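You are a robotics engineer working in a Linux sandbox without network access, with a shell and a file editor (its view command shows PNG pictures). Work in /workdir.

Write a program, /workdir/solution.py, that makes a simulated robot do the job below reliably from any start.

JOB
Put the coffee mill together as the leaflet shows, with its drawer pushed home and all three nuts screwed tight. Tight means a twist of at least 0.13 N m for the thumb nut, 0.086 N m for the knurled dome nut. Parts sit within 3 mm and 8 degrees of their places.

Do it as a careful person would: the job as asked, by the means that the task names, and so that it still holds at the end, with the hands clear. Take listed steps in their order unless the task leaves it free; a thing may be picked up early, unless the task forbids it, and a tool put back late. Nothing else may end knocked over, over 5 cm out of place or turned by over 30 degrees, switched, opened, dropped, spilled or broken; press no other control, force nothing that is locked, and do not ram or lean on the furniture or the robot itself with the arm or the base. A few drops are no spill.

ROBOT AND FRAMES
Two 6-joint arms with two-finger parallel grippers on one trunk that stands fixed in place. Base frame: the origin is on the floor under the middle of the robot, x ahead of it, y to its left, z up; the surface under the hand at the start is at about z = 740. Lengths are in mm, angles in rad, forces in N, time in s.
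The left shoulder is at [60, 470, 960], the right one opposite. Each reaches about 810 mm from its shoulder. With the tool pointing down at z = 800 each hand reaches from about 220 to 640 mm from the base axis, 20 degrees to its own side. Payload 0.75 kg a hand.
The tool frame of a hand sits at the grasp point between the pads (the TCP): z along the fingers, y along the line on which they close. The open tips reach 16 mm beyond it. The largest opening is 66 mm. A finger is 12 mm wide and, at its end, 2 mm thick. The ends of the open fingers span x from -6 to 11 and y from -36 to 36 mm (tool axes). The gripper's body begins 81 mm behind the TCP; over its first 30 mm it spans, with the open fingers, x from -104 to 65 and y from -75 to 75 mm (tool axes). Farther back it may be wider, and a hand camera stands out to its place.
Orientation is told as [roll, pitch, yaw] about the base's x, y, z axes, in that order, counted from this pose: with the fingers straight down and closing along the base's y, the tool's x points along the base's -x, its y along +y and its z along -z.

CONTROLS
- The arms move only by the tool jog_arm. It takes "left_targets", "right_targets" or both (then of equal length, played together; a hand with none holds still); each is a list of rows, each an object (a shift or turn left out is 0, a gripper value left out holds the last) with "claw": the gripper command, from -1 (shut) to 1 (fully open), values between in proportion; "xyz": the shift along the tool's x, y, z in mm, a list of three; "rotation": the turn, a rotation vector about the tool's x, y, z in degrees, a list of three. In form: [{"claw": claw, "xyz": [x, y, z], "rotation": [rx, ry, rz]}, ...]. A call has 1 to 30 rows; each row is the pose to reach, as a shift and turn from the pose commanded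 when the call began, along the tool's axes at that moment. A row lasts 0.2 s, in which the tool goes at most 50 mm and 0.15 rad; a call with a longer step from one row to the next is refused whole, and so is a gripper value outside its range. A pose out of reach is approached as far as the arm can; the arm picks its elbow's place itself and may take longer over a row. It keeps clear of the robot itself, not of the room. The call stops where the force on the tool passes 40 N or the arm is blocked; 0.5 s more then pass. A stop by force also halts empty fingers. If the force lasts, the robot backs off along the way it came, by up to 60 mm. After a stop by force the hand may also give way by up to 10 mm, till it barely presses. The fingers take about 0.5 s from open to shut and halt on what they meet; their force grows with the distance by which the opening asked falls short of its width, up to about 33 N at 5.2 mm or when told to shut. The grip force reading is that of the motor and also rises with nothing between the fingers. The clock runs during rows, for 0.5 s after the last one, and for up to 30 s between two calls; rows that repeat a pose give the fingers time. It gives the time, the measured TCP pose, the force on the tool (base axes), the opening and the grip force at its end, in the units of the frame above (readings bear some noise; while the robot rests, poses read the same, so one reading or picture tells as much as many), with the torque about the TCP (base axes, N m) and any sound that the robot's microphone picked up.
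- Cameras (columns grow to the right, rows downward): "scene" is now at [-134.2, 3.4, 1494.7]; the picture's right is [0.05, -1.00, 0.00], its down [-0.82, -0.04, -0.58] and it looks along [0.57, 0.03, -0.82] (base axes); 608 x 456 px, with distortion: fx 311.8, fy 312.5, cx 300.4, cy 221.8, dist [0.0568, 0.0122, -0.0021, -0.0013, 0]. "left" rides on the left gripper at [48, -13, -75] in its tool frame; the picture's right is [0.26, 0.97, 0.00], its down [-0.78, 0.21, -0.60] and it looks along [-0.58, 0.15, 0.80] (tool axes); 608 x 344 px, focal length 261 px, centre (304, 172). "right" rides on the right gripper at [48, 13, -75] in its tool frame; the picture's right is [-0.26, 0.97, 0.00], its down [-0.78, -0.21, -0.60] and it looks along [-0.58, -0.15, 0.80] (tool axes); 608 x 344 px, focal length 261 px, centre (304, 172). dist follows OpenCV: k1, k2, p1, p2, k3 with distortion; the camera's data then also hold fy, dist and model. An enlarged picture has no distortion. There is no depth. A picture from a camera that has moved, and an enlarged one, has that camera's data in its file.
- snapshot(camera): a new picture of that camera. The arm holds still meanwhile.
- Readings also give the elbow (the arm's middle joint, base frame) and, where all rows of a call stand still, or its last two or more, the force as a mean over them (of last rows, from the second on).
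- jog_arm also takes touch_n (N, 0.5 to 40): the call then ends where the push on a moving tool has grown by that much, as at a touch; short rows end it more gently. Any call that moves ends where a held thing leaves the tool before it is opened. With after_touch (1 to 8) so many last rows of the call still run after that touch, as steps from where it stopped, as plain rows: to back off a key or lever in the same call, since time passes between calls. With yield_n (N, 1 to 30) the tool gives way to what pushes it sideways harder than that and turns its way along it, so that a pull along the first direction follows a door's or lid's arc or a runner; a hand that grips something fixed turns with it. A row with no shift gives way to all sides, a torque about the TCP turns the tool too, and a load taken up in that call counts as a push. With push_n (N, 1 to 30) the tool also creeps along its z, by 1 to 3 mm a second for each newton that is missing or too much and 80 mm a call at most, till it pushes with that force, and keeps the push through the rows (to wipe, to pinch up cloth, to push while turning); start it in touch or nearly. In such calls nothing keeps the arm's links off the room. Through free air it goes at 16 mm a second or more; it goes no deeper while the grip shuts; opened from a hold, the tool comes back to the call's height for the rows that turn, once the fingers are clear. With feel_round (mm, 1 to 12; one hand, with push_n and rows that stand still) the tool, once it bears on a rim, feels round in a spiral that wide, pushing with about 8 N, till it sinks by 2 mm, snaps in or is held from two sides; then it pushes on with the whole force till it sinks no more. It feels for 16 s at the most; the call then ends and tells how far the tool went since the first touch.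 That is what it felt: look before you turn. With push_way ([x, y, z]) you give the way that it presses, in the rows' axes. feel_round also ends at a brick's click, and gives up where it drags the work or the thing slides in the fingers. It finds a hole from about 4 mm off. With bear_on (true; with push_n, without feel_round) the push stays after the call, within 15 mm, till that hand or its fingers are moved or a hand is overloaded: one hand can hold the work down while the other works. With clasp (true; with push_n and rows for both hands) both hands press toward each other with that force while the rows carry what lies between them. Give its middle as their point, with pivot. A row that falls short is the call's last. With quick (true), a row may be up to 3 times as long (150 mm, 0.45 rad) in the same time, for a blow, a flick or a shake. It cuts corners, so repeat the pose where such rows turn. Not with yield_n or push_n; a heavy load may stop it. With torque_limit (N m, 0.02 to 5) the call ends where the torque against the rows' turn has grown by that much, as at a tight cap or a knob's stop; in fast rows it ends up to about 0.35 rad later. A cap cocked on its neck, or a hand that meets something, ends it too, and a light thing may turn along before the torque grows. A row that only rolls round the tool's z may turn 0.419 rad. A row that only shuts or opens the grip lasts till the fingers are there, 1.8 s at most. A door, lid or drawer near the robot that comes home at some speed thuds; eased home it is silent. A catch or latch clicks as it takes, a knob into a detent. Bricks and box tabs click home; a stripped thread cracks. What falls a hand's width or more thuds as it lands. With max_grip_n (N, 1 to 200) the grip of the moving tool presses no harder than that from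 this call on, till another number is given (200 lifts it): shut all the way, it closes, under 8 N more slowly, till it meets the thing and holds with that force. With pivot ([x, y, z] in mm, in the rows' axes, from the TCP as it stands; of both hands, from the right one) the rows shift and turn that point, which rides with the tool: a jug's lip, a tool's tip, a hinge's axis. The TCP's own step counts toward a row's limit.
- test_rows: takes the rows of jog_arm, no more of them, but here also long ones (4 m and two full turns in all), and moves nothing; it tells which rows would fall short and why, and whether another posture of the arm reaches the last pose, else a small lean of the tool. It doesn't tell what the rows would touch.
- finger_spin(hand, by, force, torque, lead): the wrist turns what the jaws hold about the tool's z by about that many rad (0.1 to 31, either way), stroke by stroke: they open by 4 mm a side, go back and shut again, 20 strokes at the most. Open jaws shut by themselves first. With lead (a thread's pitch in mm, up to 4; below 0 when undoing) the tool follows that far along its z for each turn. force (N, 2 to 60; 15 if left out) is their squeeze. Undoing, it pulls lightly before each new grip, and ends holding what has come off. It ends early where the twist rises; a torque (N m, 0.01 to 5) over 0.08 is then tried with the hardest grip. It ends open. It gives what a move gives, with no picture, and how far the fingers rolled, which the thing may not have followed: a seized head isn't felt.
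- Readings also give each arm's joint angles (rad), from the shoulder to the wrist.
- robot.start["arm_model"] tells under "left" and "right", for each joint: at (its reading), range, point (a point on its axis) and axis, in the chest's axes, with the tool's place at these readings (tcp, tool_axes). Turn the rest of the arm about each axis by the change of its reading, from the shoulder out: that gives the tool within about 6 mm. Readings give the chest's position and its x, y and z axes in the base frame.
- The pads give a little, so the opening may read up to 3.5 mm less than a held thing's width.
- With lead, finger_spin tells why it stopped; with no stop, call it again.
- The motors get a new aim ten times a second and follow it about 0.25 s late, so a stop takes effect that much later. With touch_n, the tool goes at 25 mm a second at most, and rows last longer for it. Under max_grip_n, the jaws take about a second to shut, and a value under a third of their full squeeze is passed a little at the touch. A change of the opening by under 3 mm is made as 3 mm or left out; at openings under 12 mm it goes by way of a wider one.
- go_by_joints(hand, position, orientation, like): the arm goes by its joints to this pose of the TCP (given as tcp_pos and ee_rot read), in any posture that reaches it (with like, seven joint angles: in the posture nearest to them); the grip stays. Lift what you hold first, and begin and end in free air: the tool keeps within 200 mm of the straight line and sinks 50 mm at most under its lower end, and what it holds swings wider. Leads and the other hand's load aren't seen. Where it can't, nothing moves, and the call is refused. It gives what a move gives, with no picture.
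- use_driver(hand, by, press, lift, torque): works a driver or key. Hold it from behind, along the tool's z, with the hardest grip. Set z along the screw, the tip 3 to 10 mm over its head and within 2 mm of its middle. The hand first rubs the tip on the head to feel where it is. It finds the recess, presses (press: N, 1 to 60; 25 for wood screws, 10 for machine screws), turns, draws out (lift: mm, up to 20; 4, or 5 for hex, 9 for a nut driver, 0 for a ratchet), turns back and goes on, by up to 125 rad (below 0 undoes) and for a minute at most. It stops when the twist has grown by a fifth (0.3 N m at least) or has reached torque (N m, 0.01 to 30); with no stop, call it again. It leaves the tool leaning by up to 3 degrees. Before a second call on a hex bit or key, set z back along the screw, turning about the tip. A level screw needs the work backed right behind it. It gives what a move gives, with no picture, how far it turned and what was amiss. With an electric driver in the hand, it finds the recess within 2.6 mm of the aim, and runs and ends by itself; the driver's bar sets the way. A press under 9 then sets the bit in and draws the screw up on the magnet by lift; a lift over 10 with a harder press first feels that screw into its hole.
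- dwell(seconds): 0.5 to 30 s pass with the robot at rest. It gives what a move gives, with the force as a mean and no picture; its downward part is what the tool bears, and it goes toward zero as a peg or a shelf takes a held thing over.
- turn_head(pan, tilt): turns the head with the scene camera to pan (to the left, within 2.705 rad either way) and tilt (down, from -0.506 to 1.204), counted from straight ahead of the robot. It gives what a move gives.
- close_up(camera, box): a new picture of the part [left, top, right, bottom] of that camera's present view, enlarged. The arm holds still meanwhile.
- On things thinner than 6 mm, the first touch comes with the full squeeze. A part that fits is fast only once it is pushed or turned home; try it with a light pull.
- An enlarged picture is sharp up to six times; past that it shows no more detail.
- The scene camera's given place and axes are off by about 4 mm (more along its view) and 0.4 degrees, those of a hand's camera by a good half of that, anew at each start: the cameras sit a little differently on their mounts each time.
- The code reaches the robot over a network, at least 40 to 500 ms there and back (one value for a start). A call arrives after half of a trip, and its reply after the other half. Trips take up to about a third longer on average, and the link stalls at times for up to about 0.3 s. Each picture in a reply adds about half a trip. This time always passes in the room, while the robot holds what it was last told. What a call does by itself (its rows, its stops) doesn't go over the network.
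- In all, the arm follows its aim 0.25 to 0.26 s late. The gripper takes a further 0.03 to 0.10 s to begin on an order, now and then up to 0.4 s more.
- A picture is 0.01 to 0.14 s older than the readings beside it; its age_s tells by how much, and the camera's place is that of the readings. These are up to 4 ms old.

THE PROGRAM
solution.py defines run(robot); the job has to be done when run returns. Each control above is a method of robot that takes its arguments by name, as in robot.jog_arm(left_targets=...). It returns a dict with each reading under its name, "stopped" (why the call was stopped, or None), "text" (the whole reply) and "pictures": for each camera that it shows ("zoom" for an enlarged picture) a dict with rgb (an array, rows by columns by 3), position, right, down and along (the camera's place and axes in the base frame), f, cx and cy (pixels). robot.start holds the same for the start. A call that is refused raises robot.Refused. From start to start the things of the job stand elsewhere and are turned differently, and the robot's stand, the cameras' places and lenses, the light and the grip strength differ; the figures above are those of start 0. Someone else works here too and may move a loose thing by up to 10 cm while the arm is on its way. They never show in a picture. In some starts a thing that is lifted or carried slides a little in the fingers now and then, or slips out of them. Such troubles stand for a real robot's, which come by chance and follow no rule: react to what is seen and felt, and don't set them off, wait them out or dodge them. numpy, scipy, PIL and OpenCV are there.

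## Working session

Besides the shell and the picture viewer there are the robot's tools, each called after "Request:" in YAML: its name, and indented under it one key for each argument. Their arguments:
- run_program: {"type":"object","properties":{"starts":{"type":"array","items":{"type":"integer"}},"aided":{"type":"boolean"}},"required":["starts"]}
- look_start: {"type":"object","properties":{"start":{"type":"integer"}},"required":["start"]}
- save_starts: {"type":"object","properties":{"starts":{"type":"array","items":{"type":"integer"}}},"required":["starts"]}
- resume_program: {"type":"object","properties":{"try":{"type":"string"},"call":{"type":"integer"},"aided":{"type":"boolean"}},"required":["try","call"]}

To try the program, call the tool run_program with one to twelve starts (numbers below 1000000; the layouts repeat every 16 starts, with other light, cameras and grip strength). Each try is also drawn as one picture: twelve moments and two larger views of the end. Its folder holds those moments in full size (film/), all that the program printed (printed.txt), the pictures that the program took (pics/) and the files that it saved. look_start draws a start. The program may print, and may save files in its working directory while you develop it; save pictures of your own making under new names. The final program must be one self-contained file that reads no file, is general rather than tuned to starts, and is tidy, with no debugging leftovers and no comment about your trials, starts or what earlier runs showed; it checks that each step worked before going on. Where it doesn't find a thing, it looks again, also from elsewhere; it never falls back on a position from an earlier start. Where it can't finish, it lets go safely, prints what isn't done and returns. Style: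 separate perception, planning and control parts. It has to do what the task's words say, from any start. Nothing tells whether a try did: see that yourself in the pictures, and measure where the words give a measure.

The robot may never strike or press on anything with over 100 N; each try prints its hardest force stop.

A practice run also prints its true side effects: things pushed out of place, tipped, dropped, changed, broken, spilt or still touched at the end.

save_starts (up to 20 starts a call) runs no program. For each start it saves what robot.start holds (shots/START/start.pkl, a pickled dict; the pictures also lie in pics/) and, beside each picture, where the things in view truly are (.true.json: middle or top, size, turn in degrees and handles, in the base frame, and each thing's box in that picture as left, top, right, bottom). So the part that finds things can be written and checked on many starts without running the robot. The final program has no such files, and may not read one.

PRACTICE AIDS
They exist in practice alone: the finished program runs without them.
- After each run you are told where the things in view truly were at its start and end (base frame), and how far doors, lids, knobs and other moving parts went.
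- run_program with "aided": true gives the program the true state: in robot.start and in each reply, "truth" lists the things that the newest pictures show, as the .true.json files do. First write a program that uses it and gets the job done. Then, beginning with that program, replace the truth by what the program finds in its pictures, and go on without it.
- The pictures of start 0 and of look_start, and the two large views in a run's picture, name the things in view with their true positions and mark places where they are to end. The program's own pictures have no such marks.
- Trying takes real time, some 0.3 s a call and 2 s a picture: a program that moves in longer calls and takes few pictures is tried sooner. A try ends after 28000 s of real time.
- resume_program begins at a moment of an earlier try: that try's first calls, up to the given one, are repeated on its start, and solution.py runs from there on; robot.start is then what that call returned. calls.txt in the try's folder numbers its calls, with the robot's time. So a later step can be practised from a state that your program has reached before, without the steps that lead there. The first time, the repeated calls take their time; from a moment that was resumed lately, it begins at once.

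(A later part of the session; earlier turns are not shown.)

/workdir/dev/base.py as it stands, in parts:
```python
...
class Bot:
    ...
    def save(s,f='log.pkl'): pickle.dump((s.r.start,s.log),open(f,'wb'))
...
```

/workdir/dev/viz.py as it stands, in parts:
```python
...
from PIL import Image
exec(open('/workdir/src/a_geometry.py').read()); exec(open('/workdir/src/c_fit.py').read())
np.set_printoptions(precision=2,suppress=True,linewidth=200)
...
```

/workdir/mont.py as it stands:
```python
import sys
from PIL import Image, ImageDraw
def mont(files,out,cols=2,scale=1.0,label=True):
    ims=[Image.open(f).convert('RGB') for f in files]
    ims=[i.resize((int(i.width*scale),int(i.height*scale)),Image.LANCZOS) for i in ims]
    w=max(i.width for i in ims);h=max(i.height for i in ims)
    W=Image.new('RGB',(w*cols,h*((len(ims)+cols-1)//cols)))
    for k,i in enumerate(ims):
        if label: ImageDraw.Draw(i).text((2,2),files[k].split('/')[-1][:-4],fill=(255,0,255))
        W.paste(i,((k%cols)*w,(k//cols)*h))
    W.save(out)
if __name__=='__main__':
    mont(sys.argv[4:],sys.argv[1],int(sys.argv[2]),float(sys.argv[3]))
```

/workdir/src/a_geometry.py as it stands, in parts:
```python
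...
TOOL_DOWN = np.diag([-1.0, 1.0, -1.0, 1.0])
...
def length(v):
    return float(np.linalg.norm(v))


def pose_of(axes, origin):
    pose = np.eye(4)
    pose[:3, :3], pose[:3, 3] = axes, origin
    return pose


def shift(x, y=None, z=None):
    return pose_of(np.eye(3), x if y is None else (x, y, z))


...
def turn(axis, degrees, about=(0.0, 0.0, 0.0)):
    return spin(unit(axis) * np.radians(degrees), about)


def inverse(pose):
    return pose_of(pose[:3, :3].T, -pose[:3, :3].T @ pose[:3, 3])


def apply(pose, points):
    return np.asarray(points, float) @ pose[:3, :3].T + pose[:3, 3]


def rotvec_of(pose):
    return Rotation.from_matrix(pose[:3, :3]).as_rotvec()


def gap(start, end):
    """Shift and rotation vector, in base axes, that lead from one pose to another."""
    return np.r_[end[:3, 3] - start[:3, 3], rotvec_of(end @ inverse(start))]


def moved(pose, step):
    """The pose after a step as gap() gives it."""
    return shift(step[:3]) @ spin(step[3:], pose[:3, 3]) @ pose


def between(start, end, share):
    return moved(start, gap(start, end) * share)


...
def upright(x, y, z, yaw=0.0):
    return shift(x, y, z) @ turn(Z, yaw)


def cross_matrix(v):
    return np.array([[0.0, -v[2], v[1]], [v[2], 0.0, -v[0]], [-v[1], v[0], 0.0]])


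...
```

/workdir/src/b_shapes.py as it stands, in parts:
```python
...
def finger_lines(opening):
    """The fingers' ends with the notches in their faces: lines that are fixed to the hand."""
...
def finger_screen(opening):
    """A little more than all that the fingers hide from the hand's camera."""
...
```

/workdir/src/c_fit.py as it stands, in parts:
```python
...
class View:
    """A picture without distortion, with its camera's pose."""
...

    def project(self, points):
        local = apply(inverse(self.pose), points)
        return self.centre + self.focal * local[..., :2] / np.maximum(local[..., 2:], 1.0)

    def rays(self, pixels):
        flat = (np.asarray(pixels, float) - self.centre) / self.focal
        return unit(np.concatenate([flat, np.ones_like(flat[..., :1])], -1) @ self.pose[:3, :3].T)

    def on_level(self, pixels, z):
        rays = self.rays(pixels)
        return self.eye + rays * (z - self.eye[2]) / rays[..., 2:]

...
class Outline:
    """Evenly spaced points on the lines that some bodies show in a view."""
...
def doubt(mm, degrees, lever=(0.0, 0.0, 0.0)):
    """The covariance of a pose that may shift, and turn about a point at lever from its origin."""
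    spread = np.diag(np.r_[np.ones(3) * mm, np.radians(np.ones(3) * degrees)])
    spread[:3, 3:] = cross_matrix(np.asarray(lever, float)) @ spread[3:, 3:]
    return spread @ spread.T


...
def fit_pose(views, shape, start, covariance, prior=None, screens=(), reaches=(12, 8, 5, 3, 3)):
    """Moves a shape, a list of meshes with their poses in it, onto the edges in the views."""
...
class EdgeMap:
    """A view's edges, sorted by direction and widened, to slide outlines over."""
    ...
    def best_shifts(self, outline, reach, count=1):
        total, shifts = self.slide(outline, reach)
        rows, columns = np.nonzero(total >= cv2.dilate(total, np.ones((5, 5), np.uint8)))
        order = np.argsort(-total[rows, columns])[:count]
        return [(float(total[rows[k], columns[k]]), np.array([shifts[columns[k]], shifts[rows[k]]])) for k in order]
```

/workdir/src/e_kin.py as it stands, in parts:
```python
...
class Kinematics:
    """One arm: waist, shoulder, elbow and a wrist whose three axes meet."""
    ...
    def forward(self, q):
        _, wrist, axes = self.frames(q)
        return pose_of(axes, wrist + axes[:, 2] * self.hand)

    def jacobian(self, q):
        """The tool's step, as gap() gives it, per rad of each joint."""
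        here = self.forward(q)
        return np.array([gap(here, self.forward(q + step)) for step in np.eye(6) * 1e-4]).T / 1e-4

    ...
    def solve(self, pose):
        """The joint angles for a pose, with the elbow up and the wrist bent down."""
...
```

```bash
cd /workdir && cat > src/d_cameras.py <<'E'

# =============================================================================
# Perception: the cameras.
# =============================================================================


class Camera:
    """Takes enlarged pictures of places, given in the frame of the camera's pose."""

    def __init__(self, link, name, picture):
        self.link, self.name = link, name
        self.size = np.array(picture["rgb"].shape[1::-1], float)
        self.matrix = np.array([[picture["f"], 0, picture["cx"]], [0, picture.get("fy", picture["f"]), picture["cy"]],
                                [0, 0, 1.0]])
        self.distortion = np.asarray(picture.get("dist", np.zeros(5)), float)

    def close_up(self, pose, points=None, margin=0.0):
        """A view that holds the points, with a margin in mm; without points, the widest one."""
        low, high = np.zeros(2), self.size
        if points is not None:
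            local = apply(inverse(pose), points).reshape(-1, 3)
            local[:, 2] = np.maximum(local[:, 2], 20.0)
            pixels = cv2.projectPoints(local, np.zeros(3), np.zeros(3), self.matrix, self.distortion)[0][:, 0]
            pad = margin * self.matrix[0, 0] / local[:, 2:]
            low, high = np.clip((pixels - pad).min(0), 0, self.size), np.clip((pixels + pad).max(0), 0, self.size)
        span = self.size * np.clip(((high - low) / self.size).max(), 1 / 6, 1.0)
        corner = np.clip((low + high - span) / 2, 0, self.size - span)
        box = [int(round(value)) for value in (*corner, *(corner + span))]
        view = View(self.link.call("close_up", camera=self.name, box=box)["pictures"]["zoom"])
        view.pose = pose
        return view


def plan_view(views, xs, ys, scale):
    """Joins views from one point into one that looks straight down, with scale mm a pixel on the table."""
    eye = views[0].eye
    size = (int((ys[1] - ys[0]) / scale), int((xs[1] - xs[0]) / scale))
    plan = View({"rgb": np.zeros((size[1], size[0], 3), np.uint8), "f": (eye[2] - TABLE_Z) / scale,
                 "cx": (ys[1] - eye[1]) / scale, "cy": (xs[1] - eye[0]) / scale,
                 "right": -Y, "down": -X, "along": -Z, "position": eye})
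    total, weight = np.zeros(plan.rgb.shape, np.float32), np.full(plan.rgb.shape[:2], 1e-6, np.float32)
    corners = np.array([[0, 0], [size[0], 0], size, [0, size[1]]], np.float32)
    for view in views:
        seen = view.project(plan.on_level(corners, TABLE_Z)).astype(np.float32)
        warp = cv2.getPerspectiveTransform(seen, corners)
        ramps = [np.maximum(np.minimum(np.arange(n), np.arange(n)[::-1]) - 2.0, 0.0) for n in view.size]
        share = cv2.warpPerspective((np.minimum.outer(ramps[1], ramps[0]) ** 3).astype(np.float32), warp, size)
        total += cv2.warpPerspective(view.rgb, warp, size, flags=cv2.INTER_CUBIC) * share[..., None]
        weight += share
    plan.rgb = np.clip(total / weight[..., None] + 0.5, 0, 255).astype(np.uint8)
    return plan
E
cat > src/g_hand.py <<'E'

# =============================================================================
# Control: the hands.
# =============================================================================


class Trouble(Exception):
    """A step did not go as it should."""


class Link:
    """The robot's calls, with the newest readings kept."""

    def __init__(self, robot):
        self.robot, self.readings = robot, robot.start

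    def call(self, name, **arguments):
        try:
            reply = getattr(self.robot, name)(**arguments)
        except self.robot.Refused as refusal:
            raise Trouble(f"{name} was refused: {refusal}") from refusal
        if "left_tcp_pos" in reply:
            self.readings = reply
        return reply


FULL_OPENING = 66.0
SAG = np.array([0.0, -17.0, -9.0, 0.0, 1.0, 0.0]) / 1000
FRICTION = np.array([5.0, 10.0, 6.0, 2.5, 3.0, 4.0]) / 1000
ROW_TURN = 0.13


class Hand:
    """One arm with its gripper and camera. Its poses are true ones, as far as they are known."""

    def __init__(self, link, name):
        self.link, self.name = link, name
        start = link.robot.start
        self.arm = Kinematics(start["arm_model"][name], np.array(start["chest position"]))
        self.camera = Camera(link, name, start["pictures"][name])
        self.mount = inverse(self.read) @ View(start["pictures"][name]).pose
        self.error = np.zeros(6)
        self.slack = np.zeros(6)

    def reading(self, key):
        return np.array(self.link.readings[f"{self.name}_{key}"])

    @property
    def read(self):
        """The tool's pose as the motors tell it."""
        return pose_of(Rotation.from_euler("xyz", self.reading("ee_rot")).as_matrix(), self.reading("tcp_pos")) @ TOOL_DOWN

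    @property
    def pose(self):
        return moved(self.read, self.error)

    @property
    def joints(self):
        return self.arm.solve(self.read)

    @property
    def opening(self):
        return float(self.reading("gripper_width"))

    def joints_for(self, pose):
        return self.arm.solve(moved(pose, -self.error))

    def call(self, name, **arguments):
        return self.link.call(name, hand=self.name, **arguments)

    def play(self, path, opening=None, **options):
        """Goes through joint angles, a row each, and leads every joint by what its friction takes."""
        start = before = self.joints
        slack, rows = self.slack, []
        origin = inverse(self.arm.forward(start + SAG + slack))
        for joints in path:
            way = np.clip((joints - before) / 0.002, -1.0, 1.0)
            slack = slack + way * np.maximum(FRICTION - np.sign(way) * slack, 0.0)
            row, before = origin @ self.arm.forward(joints + SAG + slack), joints
            rows.append({"xyz": row[:3, 3].tolist(), "rotation": np.degrees(rotvec_of(row)).tolist()})
            if opening is not None:
                rows[-1]["claw"] = float(np.clip(2 * opening / FULL_OPENING - 1, -1.0, 1.0))
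        reply = self.link.call("jog_arm", **{f"{self.name}_targets": rows}, **options)
        left_over = np.where(np.abs(self.joints - start) < 0.003, before - self.joints, 0.0)
        self.slack = np.clip(slack + left_over, -2 * FRICTION, 2 * FRICTION) * (reply["stopped"] is None)
        return reply

    def follow(self, course, step, **options):
        """Goes along joint angles that are given as a function from 0 to 1, at step mm a row."""
        poses = [self.arm.forward(course(share)) for share in np.linspace(0.0, 1.0, 13)]
        steps = np.array([gap(a, b) for a, b in zip(poses, poses[1:])])
        rates = np.maximum(np.linalg.norm(steps[:, :3], axis=1) / step, np.linalg.norm(steps[:, 3:], axis=1) / ROW_TURN)
        marks = np.r_[0.0, np.cumsum(rates + 1e-6)]
        count = int(np.ceil(marks[-1]))
        path = [course(share) for share in np.interp(np.arange(1, count + 1) / count * marks[-1], marks, np.linspace(0, 1, 13))]
        for first in range(0, count, 30):
            reply = self.play(path[first:first + 30], **options)
            if reply["stopped"]:
                break
        return reply

    def line(self, goal, step=15.0, **options):
        """Goes to a pose in a straight line."""
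        start = self.pose
        return self.follow(lambda share: self.joints_for(between(start, goal, share)), step, **options)

    def swing(self, goal, step=30.0, **options):
        """Goes to a pose with the TCP on a straight line, while the wrist turns the way that its joints allow."""
        start, first, last = self.read, self.joints, self.joints_for(goal)
        way = self.arm.forward(last)[:3, 3] - start[:3, 3]

        def course(share):
            axes = self.arm.forward(first + (last - first) * share)[:3, :3]
            return self.arm.solve(pose_of(axes, start[:3, 3] + way * share))

        return self.follow(course, step, **options)

    def settle(self, goal, within=0.6, point=(0.0, 0.0, 0.0), tries=6):
        """Brings a point that rides with the tool to its place, and the tool nearly to its axes."""
        weights = np.diag([1.0, 1.0, 0.6, 70.0, 70.0, 70.0])
        for _ in range(tries):
            miss = gap(self.pose @ shift(point), goal @ shift(point))
            if length(weights @ miss) < within * 1.5 and length(miss[:2]) < within:
                return True
            joints = self.joints
            effect = self.arm.jacobian(joints)
            effect[:3] -= cross_matrix(goal[:3, :3] @ point) @ effect[3:]
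            effect = weights @ effect
            self.play([joints + np.linalg.solve(effect.T @ effect + np.eye(6) * 40.0 ** 2, effect.T @ weights @ miss)])
        return False

    def grip(self, opening, **options):
        """Opens or shuts the fingers to so many mm, and tells the opening that they come to."""
        claw = float(np.clip(2 * opening / FULL_OPENING - 1, -1.0, 1.0))
        self.link.call("jog_arm", **{f"{self.name}_targets": [{"claw": claw}]}, **options)
        return self.opening

    def look(self, points=None, margin=0.0):
        view = self.camera.close_up(self.pose @ self.mount, points, margin)
        view.screens = [(finger_screen(self.opening), self.pose)]
        return view

    def find_mount(self):
        """Finds from the open fingers how the camera sits on the hand."""
        fingers = finger_lines(self.opening)
        view = self.camera.close_up(self.mount, [[4, -33, 16], [4, 33, 16], [0, -36, -14], [0, 36, -14]], 8.0)
        fit = fit_near([view], [(fingers, HERE)], HERE, doubt(2.5, 0.2, view.eye), 10.0, rolls=(0.0,))
        if fit.score > 0.3:
            self.mount = inverse(fit.pose) @ self.mount
        return fit
E
cat >> src/c_fit.py <<'E'


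def fit_near(views, shape, expected, covariance, reach, screens=(), rolls=(-3.0, 0.0, 3.0), scales=(1.0,)):
    """Fits a shape that may lie up to reach mm beside where it is expected."""
    view, starts = views[0], []
    edges = view.edge_map
    middle = apply(expected @ shape[0][1], shape[0][0].middle)
    ray, pixel = middle - view.eye, view.project(middle)
    pixels = reach * view.focal / max(ray @ view.pose[:3, 2], 30.0)
    for roll in rolls:
        for scale in scales:
            pose = shift(ray * (scale - 1)) @ turn(ray, roll, middle) @ expected
            outline = Outline(view, [(mesh, pose @ place) for mesh, place in shape], screens, 6.0, 250)
            for match, offset in edges.best_shifts(outline, pixels, 2):
                starts.append((match, shift(view.rays(pixel + offset) * length(ray) * scale - ray * scale) @ pose))
    starts.sort(key=lambda start: -start[0])
    fits = [fit_pose(views, shape, pose, covariance, expected, screens) for _, pose in starts[:3]]
    return max(fits, key=lambda fit: fit.score)
E
python3 - <<'E'
import re
p='/workdir/src/c_fit.py'; s=open(p).read()
s=s.replace('''    def project(self, points):
        local = apply(inverse(self.pose), points)''','''    @cached_property
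    def edge_map(self):
        return EdgeMap(self)

    def project(self, points):
        local = apply(inverse(self.pose), points)''')
open(p,'w').write(s)
p='/workdir/src/a_geometry.py'; s=open(p).read()
s="from functools import cached_property\n\n"+s
open(p,'w').write(s)
E
cat > dev/lib.py <<'E'
import json, glob, pickle, sys, time, os
from PIL import Image
for _f in sorted(glob.glob('/workdir/src/*.py')): exec(compile(open(_f).read(),_f,'exec'))
np.set_printoptions(precision=2,suppress=True,linewidth=200)
def load(path):
    path=path[:-4] if path.endswith('.png') else path
    d=json.load(open(path+'.json')); d['rgb']=np.array(Image.open(path+'.png').convert('RGB')); return View(d)
def draw(view,bodies,screens=(),scale=1,gamma=0.7,spacing=3,img=None,col=(0,255,0)):
    if img is None:
        img=(255*(view.rgb/255.)**gamma).astype(np.uint8); img=cv2.resize(img,None,fx=scale,fy=scale,interpolation=cv2.INTER_CUBIC)
    if bodies:
        o=Outline(view,bodies,screens,spacing=spacing,most=3000)
        for p in o.pixels:
            x,y=np.round((p+.5)*scale-.5).astype(int); img[y:y+(2 if scale>1.6 else 1),x:x+(2 if scale>1.6 else 1)]=col
    return img
def sheet(imgs,out,cols=2):
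    h=max(i.shape[0] for i in imgs); w=max(i.shape[1] for i in imgs)
    W=np.zeros((h*((len(imgs)+cols-1)//cols),w*cols,3),np.uint8)
    for k,i in enumerate(imgs): W[(k//cols)*h:(k//cols)*h+i.shape[0],(k%cols)*w:(k%cols)*w+i.shape[1]]=i
    Image.fromarray(W).save(out)
def g6(a,b): return gap(a,b)*np.r_[1,1,1,57.3,57.3,57.3]
def true_pose(t,mesh):
    """pose from a truth item (tilt direction unknown)"""
    T=upright(*t['centre'],t['yaw']); return T@shift(-mesh.middle)
def pack(v): return dict(rgb=v.rgb,f=v.focal,cx=v.centre[0]+.5,cy=v.centre[1]+.5,right=v.pose[:3,0],down=v.pose[:3,1],along=v.pose[:3,2],position=v.pose[:3,3])
E
cat > solution.py <<'E'
exec(open('/workdir/dev/lib.py').read())
def run(robot):
    link=Link(robot); hands=[Hand(link,n) for n in('left','right')]
    for h in hands:
        m=h.mount; f=h.find_mount(); print(h.name,'mount',round(f.score,2),g6(m,h.mount))
    for h,s in zip(hands,(1,-1)):
        goal=shift(300,470*s,1080)@TOOL_DOWN
        h.swing(goal); print(g6(h.pose,goal))
    link.call('turn_head',pan=0.0,tilt=0.85)
    r=link.call('snapshot',camera='scene'); pic=r['pictures']['scene']; truth=r['truth']
    cam=Camera(link,'scene',pic); pose=View(pic).pose
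    views=[]
    for xs in((200,490),(490,790)):
        for ys in((-470,-140),(-140,200),(200,540)):
            views.append(cam.close_up(pose,[[x,y,740] for x in xs for y in ys],12))
    print([round(v.focal) for v in views])
    pickle.dump(([pack(v) for v in views],truth),open('survey.pkl','wb'))
    plan=plan_view(views,(190,820),(-500,570),0.7)
    Image.fromarray(plan.rgb).save('plan.png')
E
```

```text
(no output)
```

Request:
run_program:
  starts: [0,1,2,3,4,5,6,7,8,9,10,11]
  aided: true

```text
start 0: the program ran to its end; ended at 15 s after 12 calls; force stops 0; side effects: none; picture: runs/008_start0/film.png
truly, at the start (base frame, mm): coffee mill box middle [440.0, 120.0, 791.0], turned -164.0 degrees; mill drawer middle [534.0, 431.0, 768.0], turned 68.0 degrees; ring burr middle [410.0, 258.0, 759.0], turned 86.0 degrees; burr spindle middle [613.0, 280.0, 804.0], turned -93.0 degrees; mill hopper middle [613.0, -136.0, 776.0], turned 80.0 degrees; mill crank middle [460.0, -106.0, 768.0], turned -90.0 degrees; thumb nut middle [428.0, -28.0, 758.0], turned -35.0 degrees; thumb nut middle [525.0, -39.0, 758.0], turned -108.0 degrees; knurled dome nut middle [492.0, -208.0, 760.0], turned 148.0 degrees; hopper board middle [545.0, -105.0, 745.0], turned -90.0 degrees
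truly, at the end (base frame, mm): coffee mill box middle [440.0, 120.0, 791.0], turned -164.0 degrees; mill drawer middle [534.0, 431.0, 768.0], turned 68.0 degrees; ring burr middle [410.0, 258.0, 759.0], turned 86.0 degrees; burr spindle middle [613.0, 280.0, 804.0], turned -93.0 degrees; mill hopper middle [613.0, -136.0, 776.0], turned 80.0 degrees; mill crank middle [460.0, -106.0, 768.0], turned -90.0 degrees; thumb nut middle [428.0, -28.0, 758.0], turned -35.0 degrees; thumb nut middle [525.0, -39.0, 758.0], turned -108.0 degrees; knurled dome nut middle [492.0, -208.0, 760.0], turned 148.0 degrees; burr board middle [545.0, 328.0, 752.0], turned -93.0 degrees
left mount 0.78 [-1.3  -1.87  2.58  0.15  0.23 -0.03]
right mount 0.78 [ 1.69  0.92  0.89  0.08 -0.14  0.3 ]
[ 1.   -0.7   0.3   0.06  0.4  -0.17]
[ 2.8  -1.4  -2.5   0.29  0.8   0.12]
[1232, 1310, 1146, 1583, 1636, 1471]

start 1: the program ran to its end; ended at 9 s after 12 calls; force stops 0; side effects: none; picture: runs/008_start1/film.png
truly, at the start (base frame, mm): coffee mill box middle [585.0, 14.0, 791.0], turned 80.0 degrees; mill drawer middle [500.0, 296.0, 769.0], turned 143.0 degrees; ring burr middle [492.0, 176.0, 762.0], turned -5.0 degrees; burr spindle middle [667.0, 184.0, 804.0], turned -90.0 degrees; mill hopper middle [655.0, -205.0, 776.0], turned -90.0 degrees; mill crank middle [423.0, -264.0, 758.0], turned 24.0 degrees; thumb nut middle [553.0, -165.0, 758.0], turned -104.0 degrees; thumb nut middle [494.0, -156.0, 758.0], turned 69.0 degrees; knurled dome nut middle [576.0, -355.0, 750.0], turned -166.0 degrees; burr board middle [597.0, 229.0, 752.0], turned -90.0 degrees
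truly, at the end (base frame, mm): coffee mill box middle [585.0, 14.0, 791.0], turned 80.0 degrees; mill drawer middle [500.0, 296.0, 769.0], turned 143.0 degrees; ring burr middle [492.0, 176.0, 762.0], turned -5.0 degrees; burr spindle middle [667.0, 184.0, 804.0], turned -90.0 degrees; mill hopper middle [655.0, -205.0, 776.0], turned -90.0 degrees; mill crank middle [423.0, -264.0, 758.0], turned 24.0 degrees; thumb nut middle [553.0, -165.0, 758.0], turned -104.0 degrees; thumb nut middle [494.0, -156.0, 758.0], turned 69.0 degrees; knurled dome nut middle [576.0, -355.0, 750.0], turned -166.0 degrees
left mount 0.76 [-0.83 -2.4   1.72 -0.01 -0.08 -0.08]
right mount 0.74 [ 3.01  0.35 -4.33  0.08  0.06  0.22]
[ 1.3   1.4  -4.3  -0.23  0.46  0.11]
[ 1.8  -0.9  -4.2   0.4   0.69 -0.11]
[1244, 1313, 1148, 1517, 1515, 1479]

start 2: the program ran to its end; ended at 11 s after 12 calls; force stops 0; side effects: none; picture: runs/008_start2/film.png
truly, at the start (base frame, mm): coffee mill box middle [460.0, 105.0, 791.0], turned 0.0 degrees; mill drawer middle [437.0, 384.0, 769.0], turned 115.0 degrees; ring burr middle [507.0, 274.0, 762.0], turned 12.0 degrees; burr spindle middle [614.0, 284.0, 804.0], turned -94.0 degrees; mill hopper middle [605.0, -105.0, 776.0], turned -90.0 degrees; mill crank middle [383.0, -143.0, 758.0], turned 39.0 degrees; thumb nut middle [468.0, -72.0, 758.0], turned 45.0 degrees; thumb nut middle [520.0, -105.0, 758.0], turned 90.0 degrees; knurled dome nut middle [436.0, -226.0, 750.0], turned 101.0 degrees; hopper board middle [545.0, -105.0, 745.0], turned -90.0 degrees; burr board middle [548.0, 334.0, 752.0], turned -94.0 degrees
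truly, at the end (base frame, mm): coffee mill box middle [460.0, 105.0, 791.0], turned 0.0 degrees; mill drawer middle [437.0, 384.0, 769.0], turned 115.0 degrees; ring burr middle [507.0, 274.0, 762.0], turned 12.0 degrees; burr spindle middle [614.0, 284.0, 804.0], turned -94.0 degrees; mill hopper middle [605.0, -105.0, 776.0], turned -90.0 degrees; mill crank middle [383.0, -143.0, 758.0], turned 39.0 degrees; thumb nut middle [468.0, -72.0, 758.0], turned 45.0 degrees; thumb nut middle [520.0, -105.0, 758.0], turned 90.0 degrees; knurled dome nut middle [436.0, -226.0, 750.0], turned 101.0 degrees; burr board middle [548.0, 334.0, 752.0], turned -94.0 degrees
left mount 0.75 [ 3.8  -1.38 -4.62  0.5   0.09 -0.09]
right mount 0.76 [ 2.17  0.91 -3.37  0.02 -0.27  0.16]
[ 0.9   1.3  -2.1  -0.23  0.4  -0.17]
[ 1.   -1.4  -2.   -0.11  0.23  0.4 ]
[1236, 1313, 1142, 1346, 1346, 1347]

start 3: the program ran to its end; ended at 15 s after 12 calls; force stops 0; side effects: none; picture: runs/008_start3/film.png
truly, at the start (base frame, mm): coffee mill box middle [525.0, 71.0, 791.0], turned -107.0 degrees; mill drawer middle [575.0, 379.0, 768.0], turned -166.0 degrees; ring burr middle [483.0, 277.0, 762.0], turned 82.0 degrees; burr spindle middle [627.0, 228.0, 804.0], turned -91.0 degrees; mill hopper middle [605.0, -155.0, 776.0], turned -90.0 degrees; mill crank middle [451.0, -287.0, 764.0], turned 133.0 degrees; thumb nut middle [567.0, -283.0, 748.0], turned -24.0 degrees; thumb nut middle [492.0, -134.0, 758.0], turned 150.0 degrees; knurled dome nut middle [473.0, -180.0, 760.0], turned 147.0 degrees; hopper board middle [545.0, -155.0, 745.0], turned -90.0 degrees
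truly, at the end (base frame, mm): coffee mill box middle [525.0, 71.0, 791.0], turned -107.0 degrees; mill drawer middle [575.0, 379.0, 768.0], turned -166.0 degrees; ring burr middle [483.0, 277.0, 762.0], turned 82.0 degrees; burr spindle middle [627.0, 228.0, 804.0], turned -91.0 degrees; mill hopper middle [605.0, -155.0, 776.0], turned -90.0 degrees; mill crank middle [451.0, -287.0, 764.0], turned 133.0 degrees; thumb nut middle [567.0, -283.0, 748.0], turned -24.0 degrees; thumb nut middle [492.0, -134.0, 758.0], turned 150.0 degrees; knurled dome nut middle [473.0, -180.0, 760.0], turned 147.0 degrees
left mount 0.75 [ 1.06 -0.94  0.79  0.11  0.15 -0.35]
right mount 0.74 [ 3.34 -1.46 -8.16 -0.01 -0.07  0.  ]
[ 1.2  -1.9  -2.5  -0.17  0.52 -0.29]
[ 0.9   1.4  -0.3   0.    0.17  0.29]
[1245, 1316, 1156, 1453, 1453, 1455]

start 4: the program ran to its end; ended at 11 s after 12 calls; force stops 0; side effects: none; picture: runs/008_start4/film.png
truly, at the start (base frame, mm): coffee mill box middle [525.0, 17.0, 791.0], turned -79.0 degrees; mill drawer middle [474.0, 335.0, 767.0], turned -109.0 degrees; ring burr middle [447.0, 147.0, 762.0], turned 16.0 degrees; burr spindle middle [620.0, 181.0, 804.0], turned -89.0 degrees; mill hopper middle [621.0, -198.0, 776.0], turned -89.0 degrees; mill crank middle [433.0, -246.0, 768.0], turned -46.0 degrees; thumb nut middle [442.0, -136.0, 758.0], turned -4.0 degrees; thumb nut middle [533.0, -209.0, 758.0], turned -153.0 degrees; knurled dome nut middle [445.0, -335.0, 750.0], turned -177.0 degrees; burr board middle [549.0, 224.0, 752.0], turned -89.0 degrees; hopper board middle [561.0, -199.0, 745.0], turned -89.0 degrees
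truly, at the end (base frame, mm): coffee mill box middle [525.0, 17.0, 791.0], turned -79.0 degrees; mill drawer middle [474.0, 335.0, 767.0], turned -109.0 degrees; ring burr middle [447.0, 147.0, 762.0], turned 16.0 degrees; burr spindle middle [620.0, 181.0, 804.0], turned -89.0 degrees; mill hopper middle [621.0, -198.0, 776.0], turned -89.0 degrees; mill crank middle [433.0, -246.0, 768.0], turned -46.0 degrees; thumb nut middle [442.0, -136.0, 758.0], turned -4.0 degrees; thumb nut middle [533.0, -209.0, 758.0], turned -153.0 degrees; knurled dome nut middle [445.0, -335.0, 750.0], turned -177.0 degrees
left mount 0.78 [-3.66  2.12  0.38 -0.05 -0.25 -0.22]
right mount 0.77 [ 1.59  1.26 -3.27  0.12 -0.01  0.1 ]
[-0.2   0.7  -1.6  -0.    0.4  -0.23]
[-0.6   1.   -3.    0.23  0.92  0.4 ]
[1235, 1309, 1153, 1329, 1328, 1329]

start 5: the program ran to its end; ended at 10 s after 12 calls; force stops 0; side effects: none; picture: runs/008_start5/film.png
truly, at the start (base frame, mm): coffee mill box middle [487.0, 61.0, 791.0], turned -94.0 degrees; mill drawer middle [477.0, 384.0, 767.0], turned -156.0 degrees; ring burr middle [460.0, 189.0, 762.0], turned 163.0 degrees; burr spindle middle [615.0, 230.0, 804.0], turned -90.0 degrees; mill hopper middle [622.0, -267.0, 775.0], turned 92.0 degrees; mill crank middle [501.0, -297.0, 758.0], turned 144.0 degrees; thumb nut middle [443.0, -150.0, 758.0], turned 40.0 degrees; thumb nut middle [522.0, -66.0, 758.0], turned -99.0 degrees; knurled dome nut middle [369.0, -194.0, 750.0], turned -111.0 degrees; hopper board middle [545.0, -155.0, 745.0], turned -90.0 degrees; burr board middle [545.0, 275.0, 752.0], turned -90.0 degrees
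truly, at the end (base frame, mm): coffee mill box middle [487.0, 61.0, 791.0], turned -94.0 degrees; mill drawer middle [477.0, 384.0, 767.0], turned -156.0 degrees; ring burr middle [460.0, 189.0, 762.0], turned 163.0 degrees; burr spindle middle [615.0, 230.0, 804.0], turned -90.0 degrees; mill hopper middle [622.0, -267.0, 775.0], turned 92.0 degrees; mill crank middle [501.0, -297.0, 758.0], turned 144.0 degrees; thumb nut middle [443.0, -150.0, 758.0], turned 40.0 degrees; thumb nut middle [522.0, -66.0, 758.0], turned -99.0 degrees; knurled dome nut middle [369.0, -194.0, 750.0], turned -111.0 degrees
left mount 0.76 [-1.46  0.12  3.39 -0.05 -0.12 -0.06]
right mount 0.73 [-1.49  0.86  2.78 -0.15 -0.04  0.01]
[ 1.4  -0.8  -2.   -0.17  0.52 -0.12]
[ 2.6  -1.1  -1.3   0.    0.34  0.17]
[1231, 1306, 1140, 1388, 1381, 1390]

start 6: the program ran to its end; ended at 15 s after 12 calls; force stops 0; side effects: none; picture: runs/008_start6/film.png
truly, at the start (base frame, mm): coffee mill box middle [520.0, 8.0, 791.0], turned -92.0 degrees; mill drawer middle [459.0, 285.0, 769.0], turned -27.0 degrees; ring burr middle [562.0, 181.0, 762.0], turned 32.0 degrees; burr spindle middle [626.0, 194.0, 804.0], turned -86.0 degrees; mill hopper middle [613.0, -192.0, 776.0], turned 100.0 degrees; mill crank middle [472.0, -266.0, 768.0], turned 86.0 degrees; thumb nut middle [521.0, -129.0, 758.0], turned 50.0 degrees; thumb nut middle [476.0, -138.0, 758.0], turned -129.0 degrees; knurled dome nut middle [401.0, -288.0, 750.0], turned 174.0 degrees; hopper board middle [545.0, -205.0, 745.0], turned -90.0 degrees; burr board middle [554.0, 235.0, 752.0], turned -86.0 degrees
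truly, at the end (base frame, mm): coffee mill box middle [520.0, 8.0, 791.0], turned -92.0 degrees; mill drawer middle [459.0, 285.0, 769.0], turned -27.0 degrees; ring burr middle [562.0, 181.0, 762.0], turned 32.0 degrees; burr spindle middle [626.0, 194.0, 804.0], turned -86.0 degrees; mill hopper middle [613.0, -192.0, 776.0], turned 100.0 degrees; mill crank middle [472.0, -266.0, 768.0], turned 86.0 degrees; thumb nut middle [521.0, -129.0, 758.0], turned 50.0 degrees; thumb nut middle [476.0, -138.0, 758.0], turned -129.0 degrees; knurled dome nut middle [401.0, -288.0, 750.0], turned 174.0 degrees
left mount 0.77 [-4.69  0.15  3.92  0.1   0.03  0.05]
right mount 0.75 [ 1.37 -0.8  -1.98 -0.18  0.2   0.11]
[ 1.9  -1.   -2.4  -0.17  0.57 -0.12]
[ 0.3  -1.1  -1.5   0.12  0.69  0.17]
[1240, 1308, 1152, 1432, 1432, 1433]

start 7: the program ran to its end; ended at 11 s after 12 calls; force stops 0; side effects: none; picture: runs/008_start7/film.png
truly, at the start (base frame, mm): coffee mill box middle [496.0, 7.0, 791.0], turned 20.0 degrees; mill drawer middle [445.0, 291.0, 769.0], turned -58.0 degrees; ring burr middle [616.0, 273.0, 762.0], turned -27.0 degrees; burr spindle middle [626.0, 179.0, 804.0], turned -88.0 degrees; mill hopper middle [630.0, -248.0, 776.0], turned -92.0 degrees; mill crank middle [480.0, -226.0, 768.0], turned 20.0 degrees; thumb nut middle [536.0, -116.0, 758.0], turned 176.0 degrees; thumb nut middle [471.0, -120.0, 758.0], turned -70.0 degrees; knurled dome nut middle [459.0, -308.0, 760.0], turned 31.0 degrees; hopper board middle [545.0, -205.0, 745.0], turned -90.0 degrees; burr board middle [555.0, 221.0, 752.0], turned -88.0 degrees
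truly, at the end (base frame, mm): coffee mill box middle [496.0, 7.0, 791.0], turned 20.0 degrees; mill drawer middle [445.0, 291.0, 769.0], turned -58.0 degrees; ring burr middle [616.0, 273.0, 762.0], turned -27.0 degrees; burr spindle middle [626.0, 179.0, 804.0], turned -88.0 degrees; mill hopper middle [630.0, -248.0, 776.0], turned -92.0 degrees; mill crank middle [480.0, -226.0, 768.0], turned 20.0 degrees; thumb nut middle [536.0, -116.0, 758.0], turned 176.0 degrees; thumb nut middle [471.0, -120.0, 758.0], turned -70.0 degrees; knurled dome nut middle [459.0, -308.0, 760.0], turned 31.0 degrees
left mount 0.77 [-2.13  1.01 -3.1   0.22 -0.23 -0.08]
right mount 0.76 [ 1.16 -1.95  0.39 -0.12 -0.14  0.37]
[ 1.4  -1.5  -2.4  -0.    0.11 -0.29]
[ 2.8   1.9  -1.4  -0.17  0.8  -0.12]
[1237, 1303, 1157, 1573, 1572, 1477]

start 8: the program ran to its end; ended at 10 s after 12 calls; force stops 0; side effects: none; picture: runs/008_start8/film.png
truly, at the start (base frame, mm): coffee mill box middle [459.0, 16.0, 791.0], turned -114.0 degrees; mill drawer middle [536.0, 329.0, 769.0], turned -148.0 degrees; ring burr middle [570.0, 181.0, 762.0], turned -36.0 degrees; burr spindle middle [636.0, 201.0, 804.0], turned -84.0 degrees; mill hopper middle [644.0, -262.0, 776.0], turned 2.0 degrees; mill crank middle [408.0, -277.0, 765.0], turned 59.0 degrees; thumb nut middle [475.0, -126.0, 758.0], turned -129.0 degrees; thumb nut middle [521.0, -141.0, 758.0], turned -173.0 degrees; knurled dome nut middle [496.0, -332.0, 750.0], turned 156.0 degrees; hopper board middle [545.0, -205.0, 745.0], turned -90.0 degrees
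truly, at the end (base frame, mm): coffee mill box middle [459.0, 16.0, 791.0], turned -114.0 degrees; mill drawer middle [536.0, 329.0, 769.0], turned -148.0 degrees; ring burr middle [570.0, 181.0, 762.0], turned -36.0 degrees; burr spindle middle [636.0, 201.0, 804.0], turned -84.0 degrees; mill hopper middle [644.0, -262.0, 776.0], turned 2.0 degrees; mill crank middle [408.0, -277.0, 765.0], turned 59.0 degrees; thumb nut middle [475.0, -126.0, 758.0], turned -129.0 degrees; thumb nut middle [521.0, -141.0, 758.0], turned -173.0 degrees; knurled dome nut middle [496.0, -332.0, 750.0], turned 156.0 degrees
left mount 0.75 [ 0.35  0.2  -0.7   0.23  0.01 -0.19]
right mount 0.75 [ 2.23 -1.17 -3.11 -0.14  0.03  0.13]
[ 1.3   0.3  -2.6  -0.23  0.29 -0.17]
[ 1.7  -0.9  -2.9   0.    0.17  0.4 ]
[1243, 1319, 1152, 1576, 1597, 1482]

start 9: the program ran to its end; ended at 10 s after 12 calls; force stops 0; side effects: none; picture: runs/008_start9/film.png
truly, at the start (base frame, mm): coffee mill box middle [525.0, -40.0, 791.0], turned 17.0 degrees; mill drawer middle [457.0, 220.0, 769.0], turned 3.0 degrees; ring burr middle [574.0, 216.0, 762.0], turned -49.0 degrees; burr spindle middle [625.0, 133.0, 804.0], turned -86.0 degrees; mill hopper middle [605.0, -255.0, 776.0], turned -90.0 degrees; mill crank middle [464.0, -284.0, 768.0], turned -36.0 degrees; thumb nut middle [536.0, -186.0, 758.0], turned -124.0 degrees; thumb nut middle [478.0, -168.0, 758.0], turned 136.0 degrees; knurled dome nut middle [379.0, -297.0, 750.0], turned -12.0 degrees; hopper board middle [545.0, -255.0, 745.0], turned -90.0 degrees; burr board middle [552.0, 173.0, 752.0], turned -86.0 degrees
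truly, at the end (base frame, mm): coffee mill box middle [525.0, -40.0, 791.0], turned 17.0 degrees; mill drawer middle [457.0, 220.0, 769.0], turned 3.0 degrees; ring burr middle [574.0, 216.0, 762.0], turned -49.0 degrees; burr spindle middle [625.0, 133.0, 804.0], turned -86.0 degrees; mill hopper middle [605.0, -255.0, 776.0], turned -90.0 degrees; mill crank middle [464.0, -284.0, 768.0], turned -36.0 degrees; thumb nut middle [536.0, -186.0, 758.0], turned -124.0 degrees; thumb nut middle [478.0, -168.0, 758.0], turned 136.0 degrees; knurled dome nut middle [379.0, -297.0, 750.0], turned -12.0 degrees
left mount 0.75 [ 0.18  3.52 -0.65  0.15  0.13 -0.14]
right mount 0.75 [-0.43  1.49  1.52 -0.29  0.27  0.33]
[ 1.8  -0.1  -2.8  -0.    0.57 -0.23]
[ 1.2  -2.3  -2.5   0.4   0.69  0.12]
[1236, 1306, 1155, 1558, 1629, 1474]

start 10: the program ran to its end; ended at 13 s after 12 calls; force stops 0; side effects: none; picture: runs/008_start10/film.png
truly, at the start (base frame, mm): coffee mill box middle [500.0, -48.0, 791.0], turned -84.0 degrees; mill drawer middle [572.0, 105.0, 769.0], turned -174.0 degrees; ring burr middle [431.0, 248.0, 759.0], turned -111.0 degrees; burr spindle middle [629.0, 126.0, 804.0], turned -88.0 degrees; mill hopper middle [635.0, -346.0, 776.0], turned 139.0 degrees; mill crank middle [440.0, -290.0, 768.0], turned 94.0 degrees; thumb nut middle [520.0, -195.0, 758.0], turned 90.0 degrees; thumb nut middle [520.0, -255.0, 758.0], turned 90.0 degrees; knurled dome nut middle [460.0, -373.0, 750.0], turned 100.0 degrees; burr board middle [558.0, 168.0, 752.0], turned -88.0 degrees; hopper board middle [545.0, -255.0, 745.0], turned -90.0 degrees
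truly, at the end (base frame, mm): coffee mill box middle [500.0, -48.0, 791.0], turned -84.0 degrees; mill drawer middle [572.0, 105.0, 769.0], turned -174.0 degrees; ring burr middle [431.0, 248.0, 759.0], turned -111.0 degrees; burr spindle middle [629.0, 126.0, 804.0], turned -88.0 degrees; mill hopper middle [635.0, -346.0, 776.0], turned 139.0 degrees; mill crank middle [440.0, -290.0, 768.0], turned 94.0 degrees; thumb nut middle [520.0, -195.0, 758.0], turned 90.0 degrees; thumb nut middle [520.0, -255.0, 758.0], turned 90.0 degrees; knurled dome nut middle [460.0, -373.0, 750.0], turned 100.0 degrees
left mount 0.75 [-2.97 -1.02  0.62  0.    0.06 -0.17]
right mount 0.72 [-0.57  2.04 -2.29 -0.42 -0.12  0.06]
[ 1.3  -2.   -3.2   0.11  0.69  0.  ]
[ 1.8   0.3  -5.4   0.29  0.4   0.23]
[1241, 1312, 1152, 1566, 1628, 1475]

start 11: the program ran to its end; ended at 11 s after 12 calls; force stops 0; side effects: none; picture: runs/008_start11/film.png
truly, at the start (base frame, mm): coffee mill box middle [566.0, 5.0, 791.0], turned 82.0 degrees; mill drawer middle [432.0, 261.0, 769.0], turned -48.0 degrees; ring burr middle [567.0, 301.0, 760.0], turned -86.0 degrees; burr spindle middle [626.0, 151.0, 804.0], turned -91.0 degrees; mill hopper middle [605.0, -205.0, 776.0], turned -90.0 degrees; mill crank middle [408.0, -300.0, 765.0], turned 55.0 degrees; thumb nut middle [534.0, -148.0, 758.0], turned 108.0 degrees; thumb nut middle [600.0, -331.0, 748.0], turned 16.0 degrees; knurled dome nut middle [546.0, -337.0, 750.0], turned 88.0 degrees; hopper board middle [545.0, -205.0, 745.0], turned -90.0 degrees; burr board middle [557.0, 198.0, 752.0], turned -91.0 degrees
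truly, at the end (base frame, mm): coffee mill box middle [566.0, 5.0, 791.0], turned 82.0 degrees; mill drawer middle [432.0, 261.0, 769.0], turned -48.0 degrees; ring burr middle [567.0, 301.0, 760.0], turned -86.0 degrees; burr spindle middle [626.0, 151.0, 804.0], turned -91.0 degrees; mill hopper middle [605.0, -205.0, 776.0], turned -90.0 degrees; mill crank middle [408.0, -300.0, 765.0], turned 55.0 degrees; thumb nut middle [534.0, -148.0, 758.0], turned 108.0 degrees; thumb nut middle [600.0, -331.0, 748.0], turned 16.0 degrees; knurled dome nut middle [546.0, -337.0, 750.0], turned 88.0 degrees
left mount 0.76 [-2.87  2.14  4.72  0.32  0.01 -0.38]
right mount 0.78 [ 0.81 -1.01 -2.58 -0.04  0.1   0.23]
[ 3.2  -0.7  -1.1  -0.11  0.52 -0.  ]
[ 1.8  -0.3  -2.7   0.11  0.8  -0.23]
[1242, 1307, 1152, 1576, 1588, 1465]
```

```bash
cd /workdir; python3 mont.py pics/a.png 3 0.42 runs/008_start{0,1,2,3,4,5,6,7,8,9,10,11}/plan.png
```

```text
(no output)
```

View /workdir/pics/a.png

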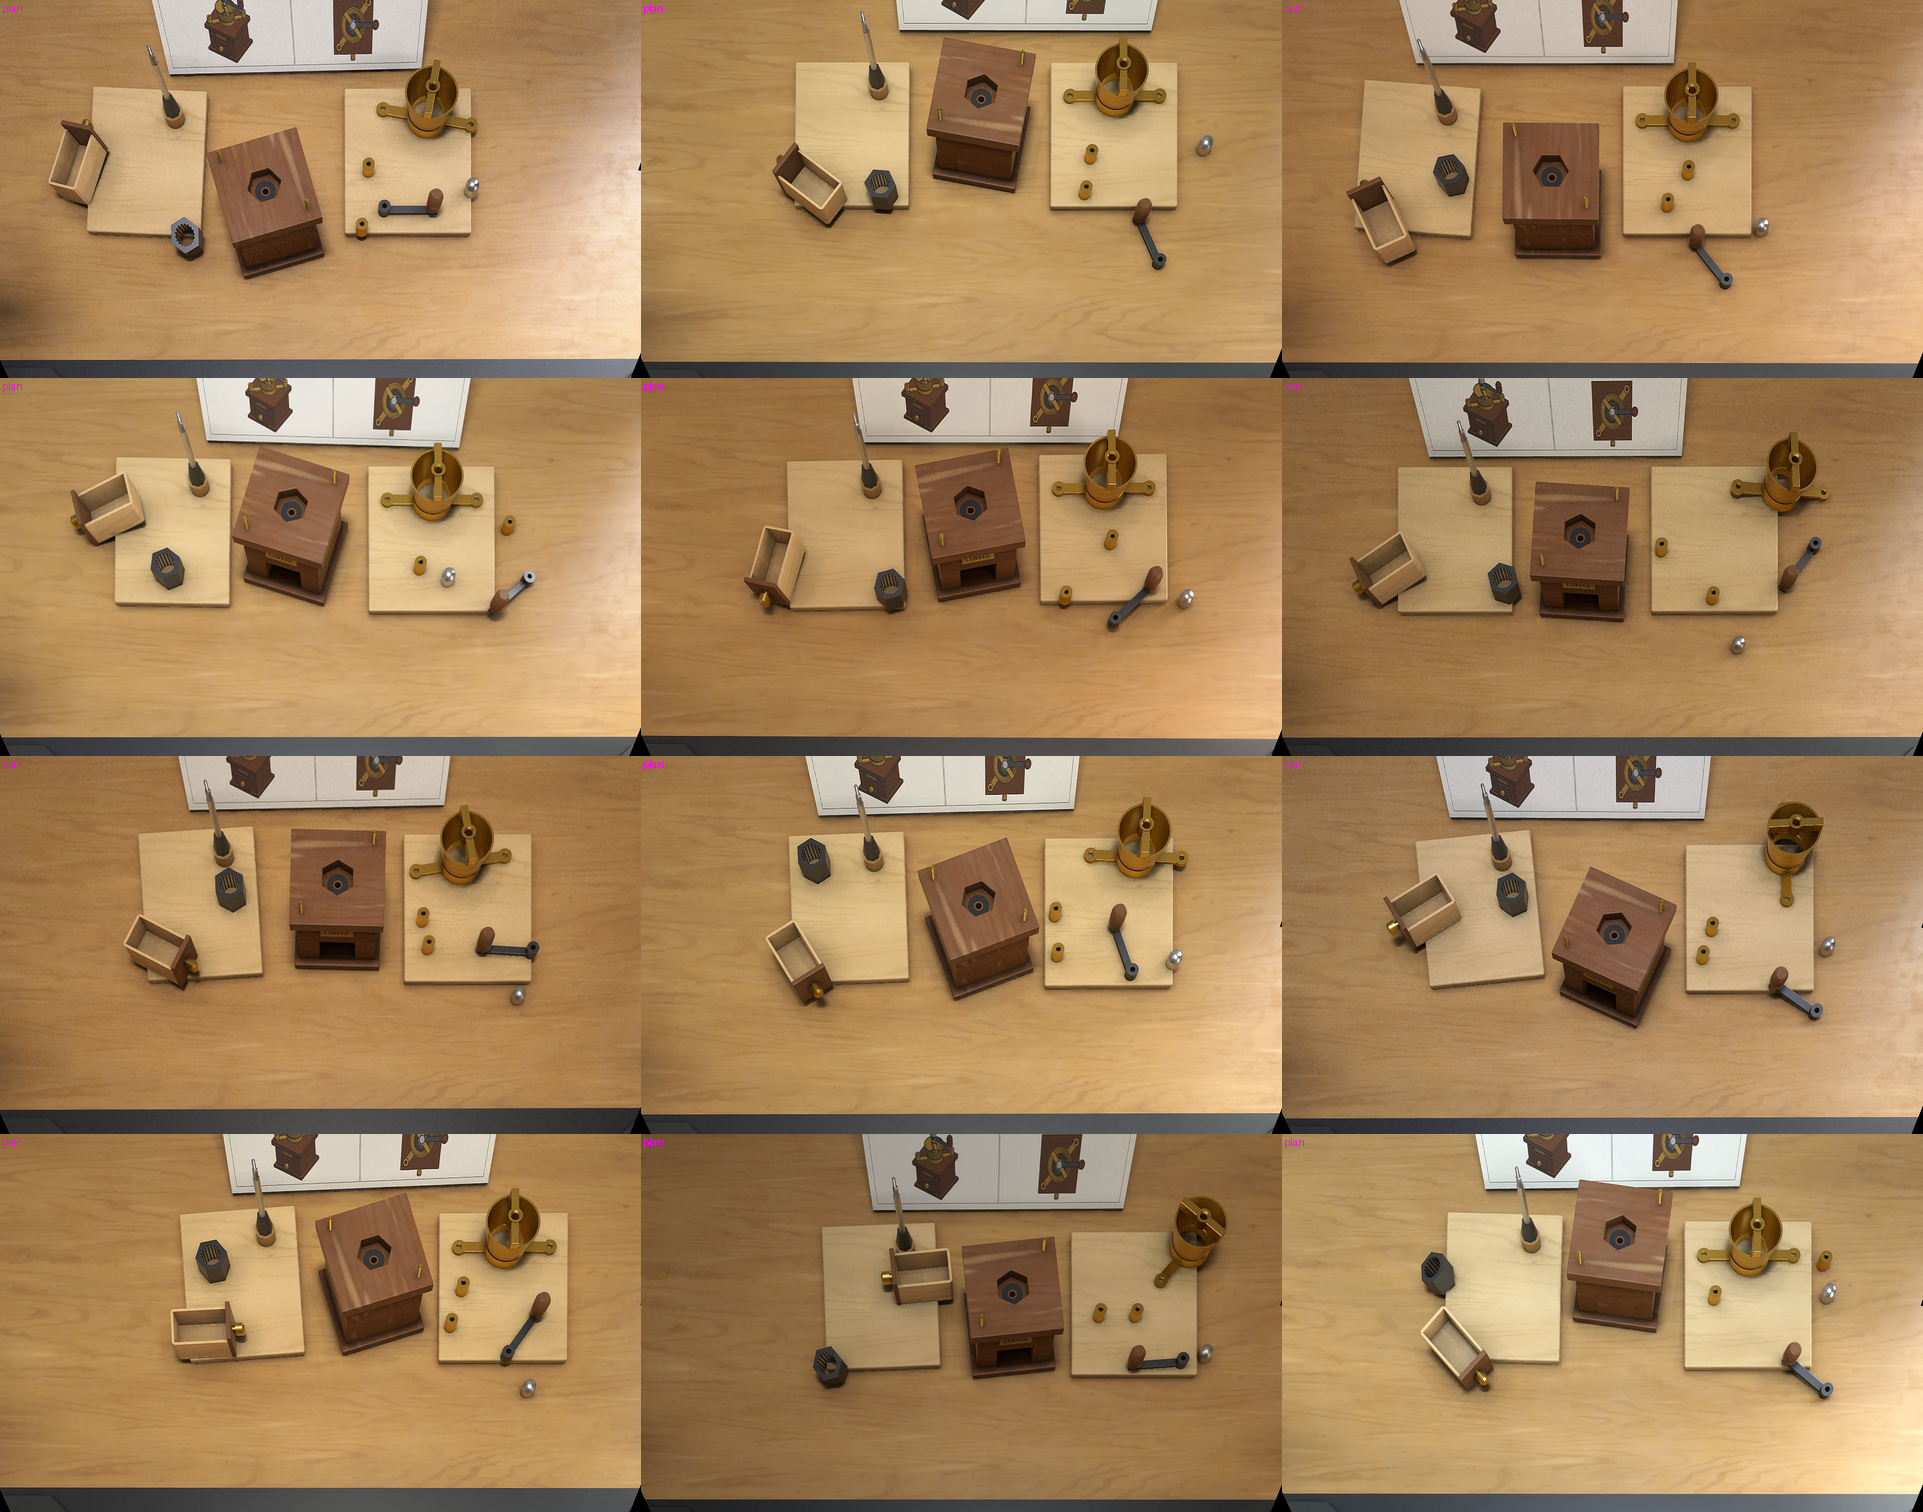

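```bash
cd /workdir && cat > dev/col.py <<'E'
exec(open('/workdir/dev/lib.py').read())
imgs=[]
for s in (0,5,10,11):
    P,truth=pickle.load(open(f'runs/008_start{s}/survey.pkl','rb'))
    plan=plan_view([View(p) for p in P],(190,820),(-500,570),0.7)
    if s==0: print([(t['name'],t['size'],t['centre'],t['yaw']) for t in truth if 'board' in t['name'] or 'leaf' in t['name'] or 'spind' in t['name']])
    L=np.log(cv2.GaussianBlur(plan.rgb.astype(np.float32),(0,0),1.2)+8)
    med=np.median(L[300:800:4,::4].reshape(-1,3),0); L=L-med; print(np.exp(med))
    u=L[...,0]-L[...,1]; v=L[...,1]-L[...,2]; w=L.mean(2)
    c=lambda a,k:np.repeat(np.clip(128+a*k,0,255).astype(np.uint8)[80:700:2,100:1450:2,None],3,2)
    imgs+=[c(u,400),c(v,200),c(w,100)]
sheet(imgs,'pics/a.png',3)
E
python3 dev/col.py
```

```text
[('burr spindle', [26.0, 25.0, 108.0], [613.0, 280.0, 804.0], -93.0), ('burr board', [190.0, 240.0, 24.0], [545.0, 328.0, 752.0], -93.0)]
[203.47 161.02 112.71]
[170.91 132.02  85.14]
[151.94 115.89  72.84]
[208.62 173.   119.84]
```

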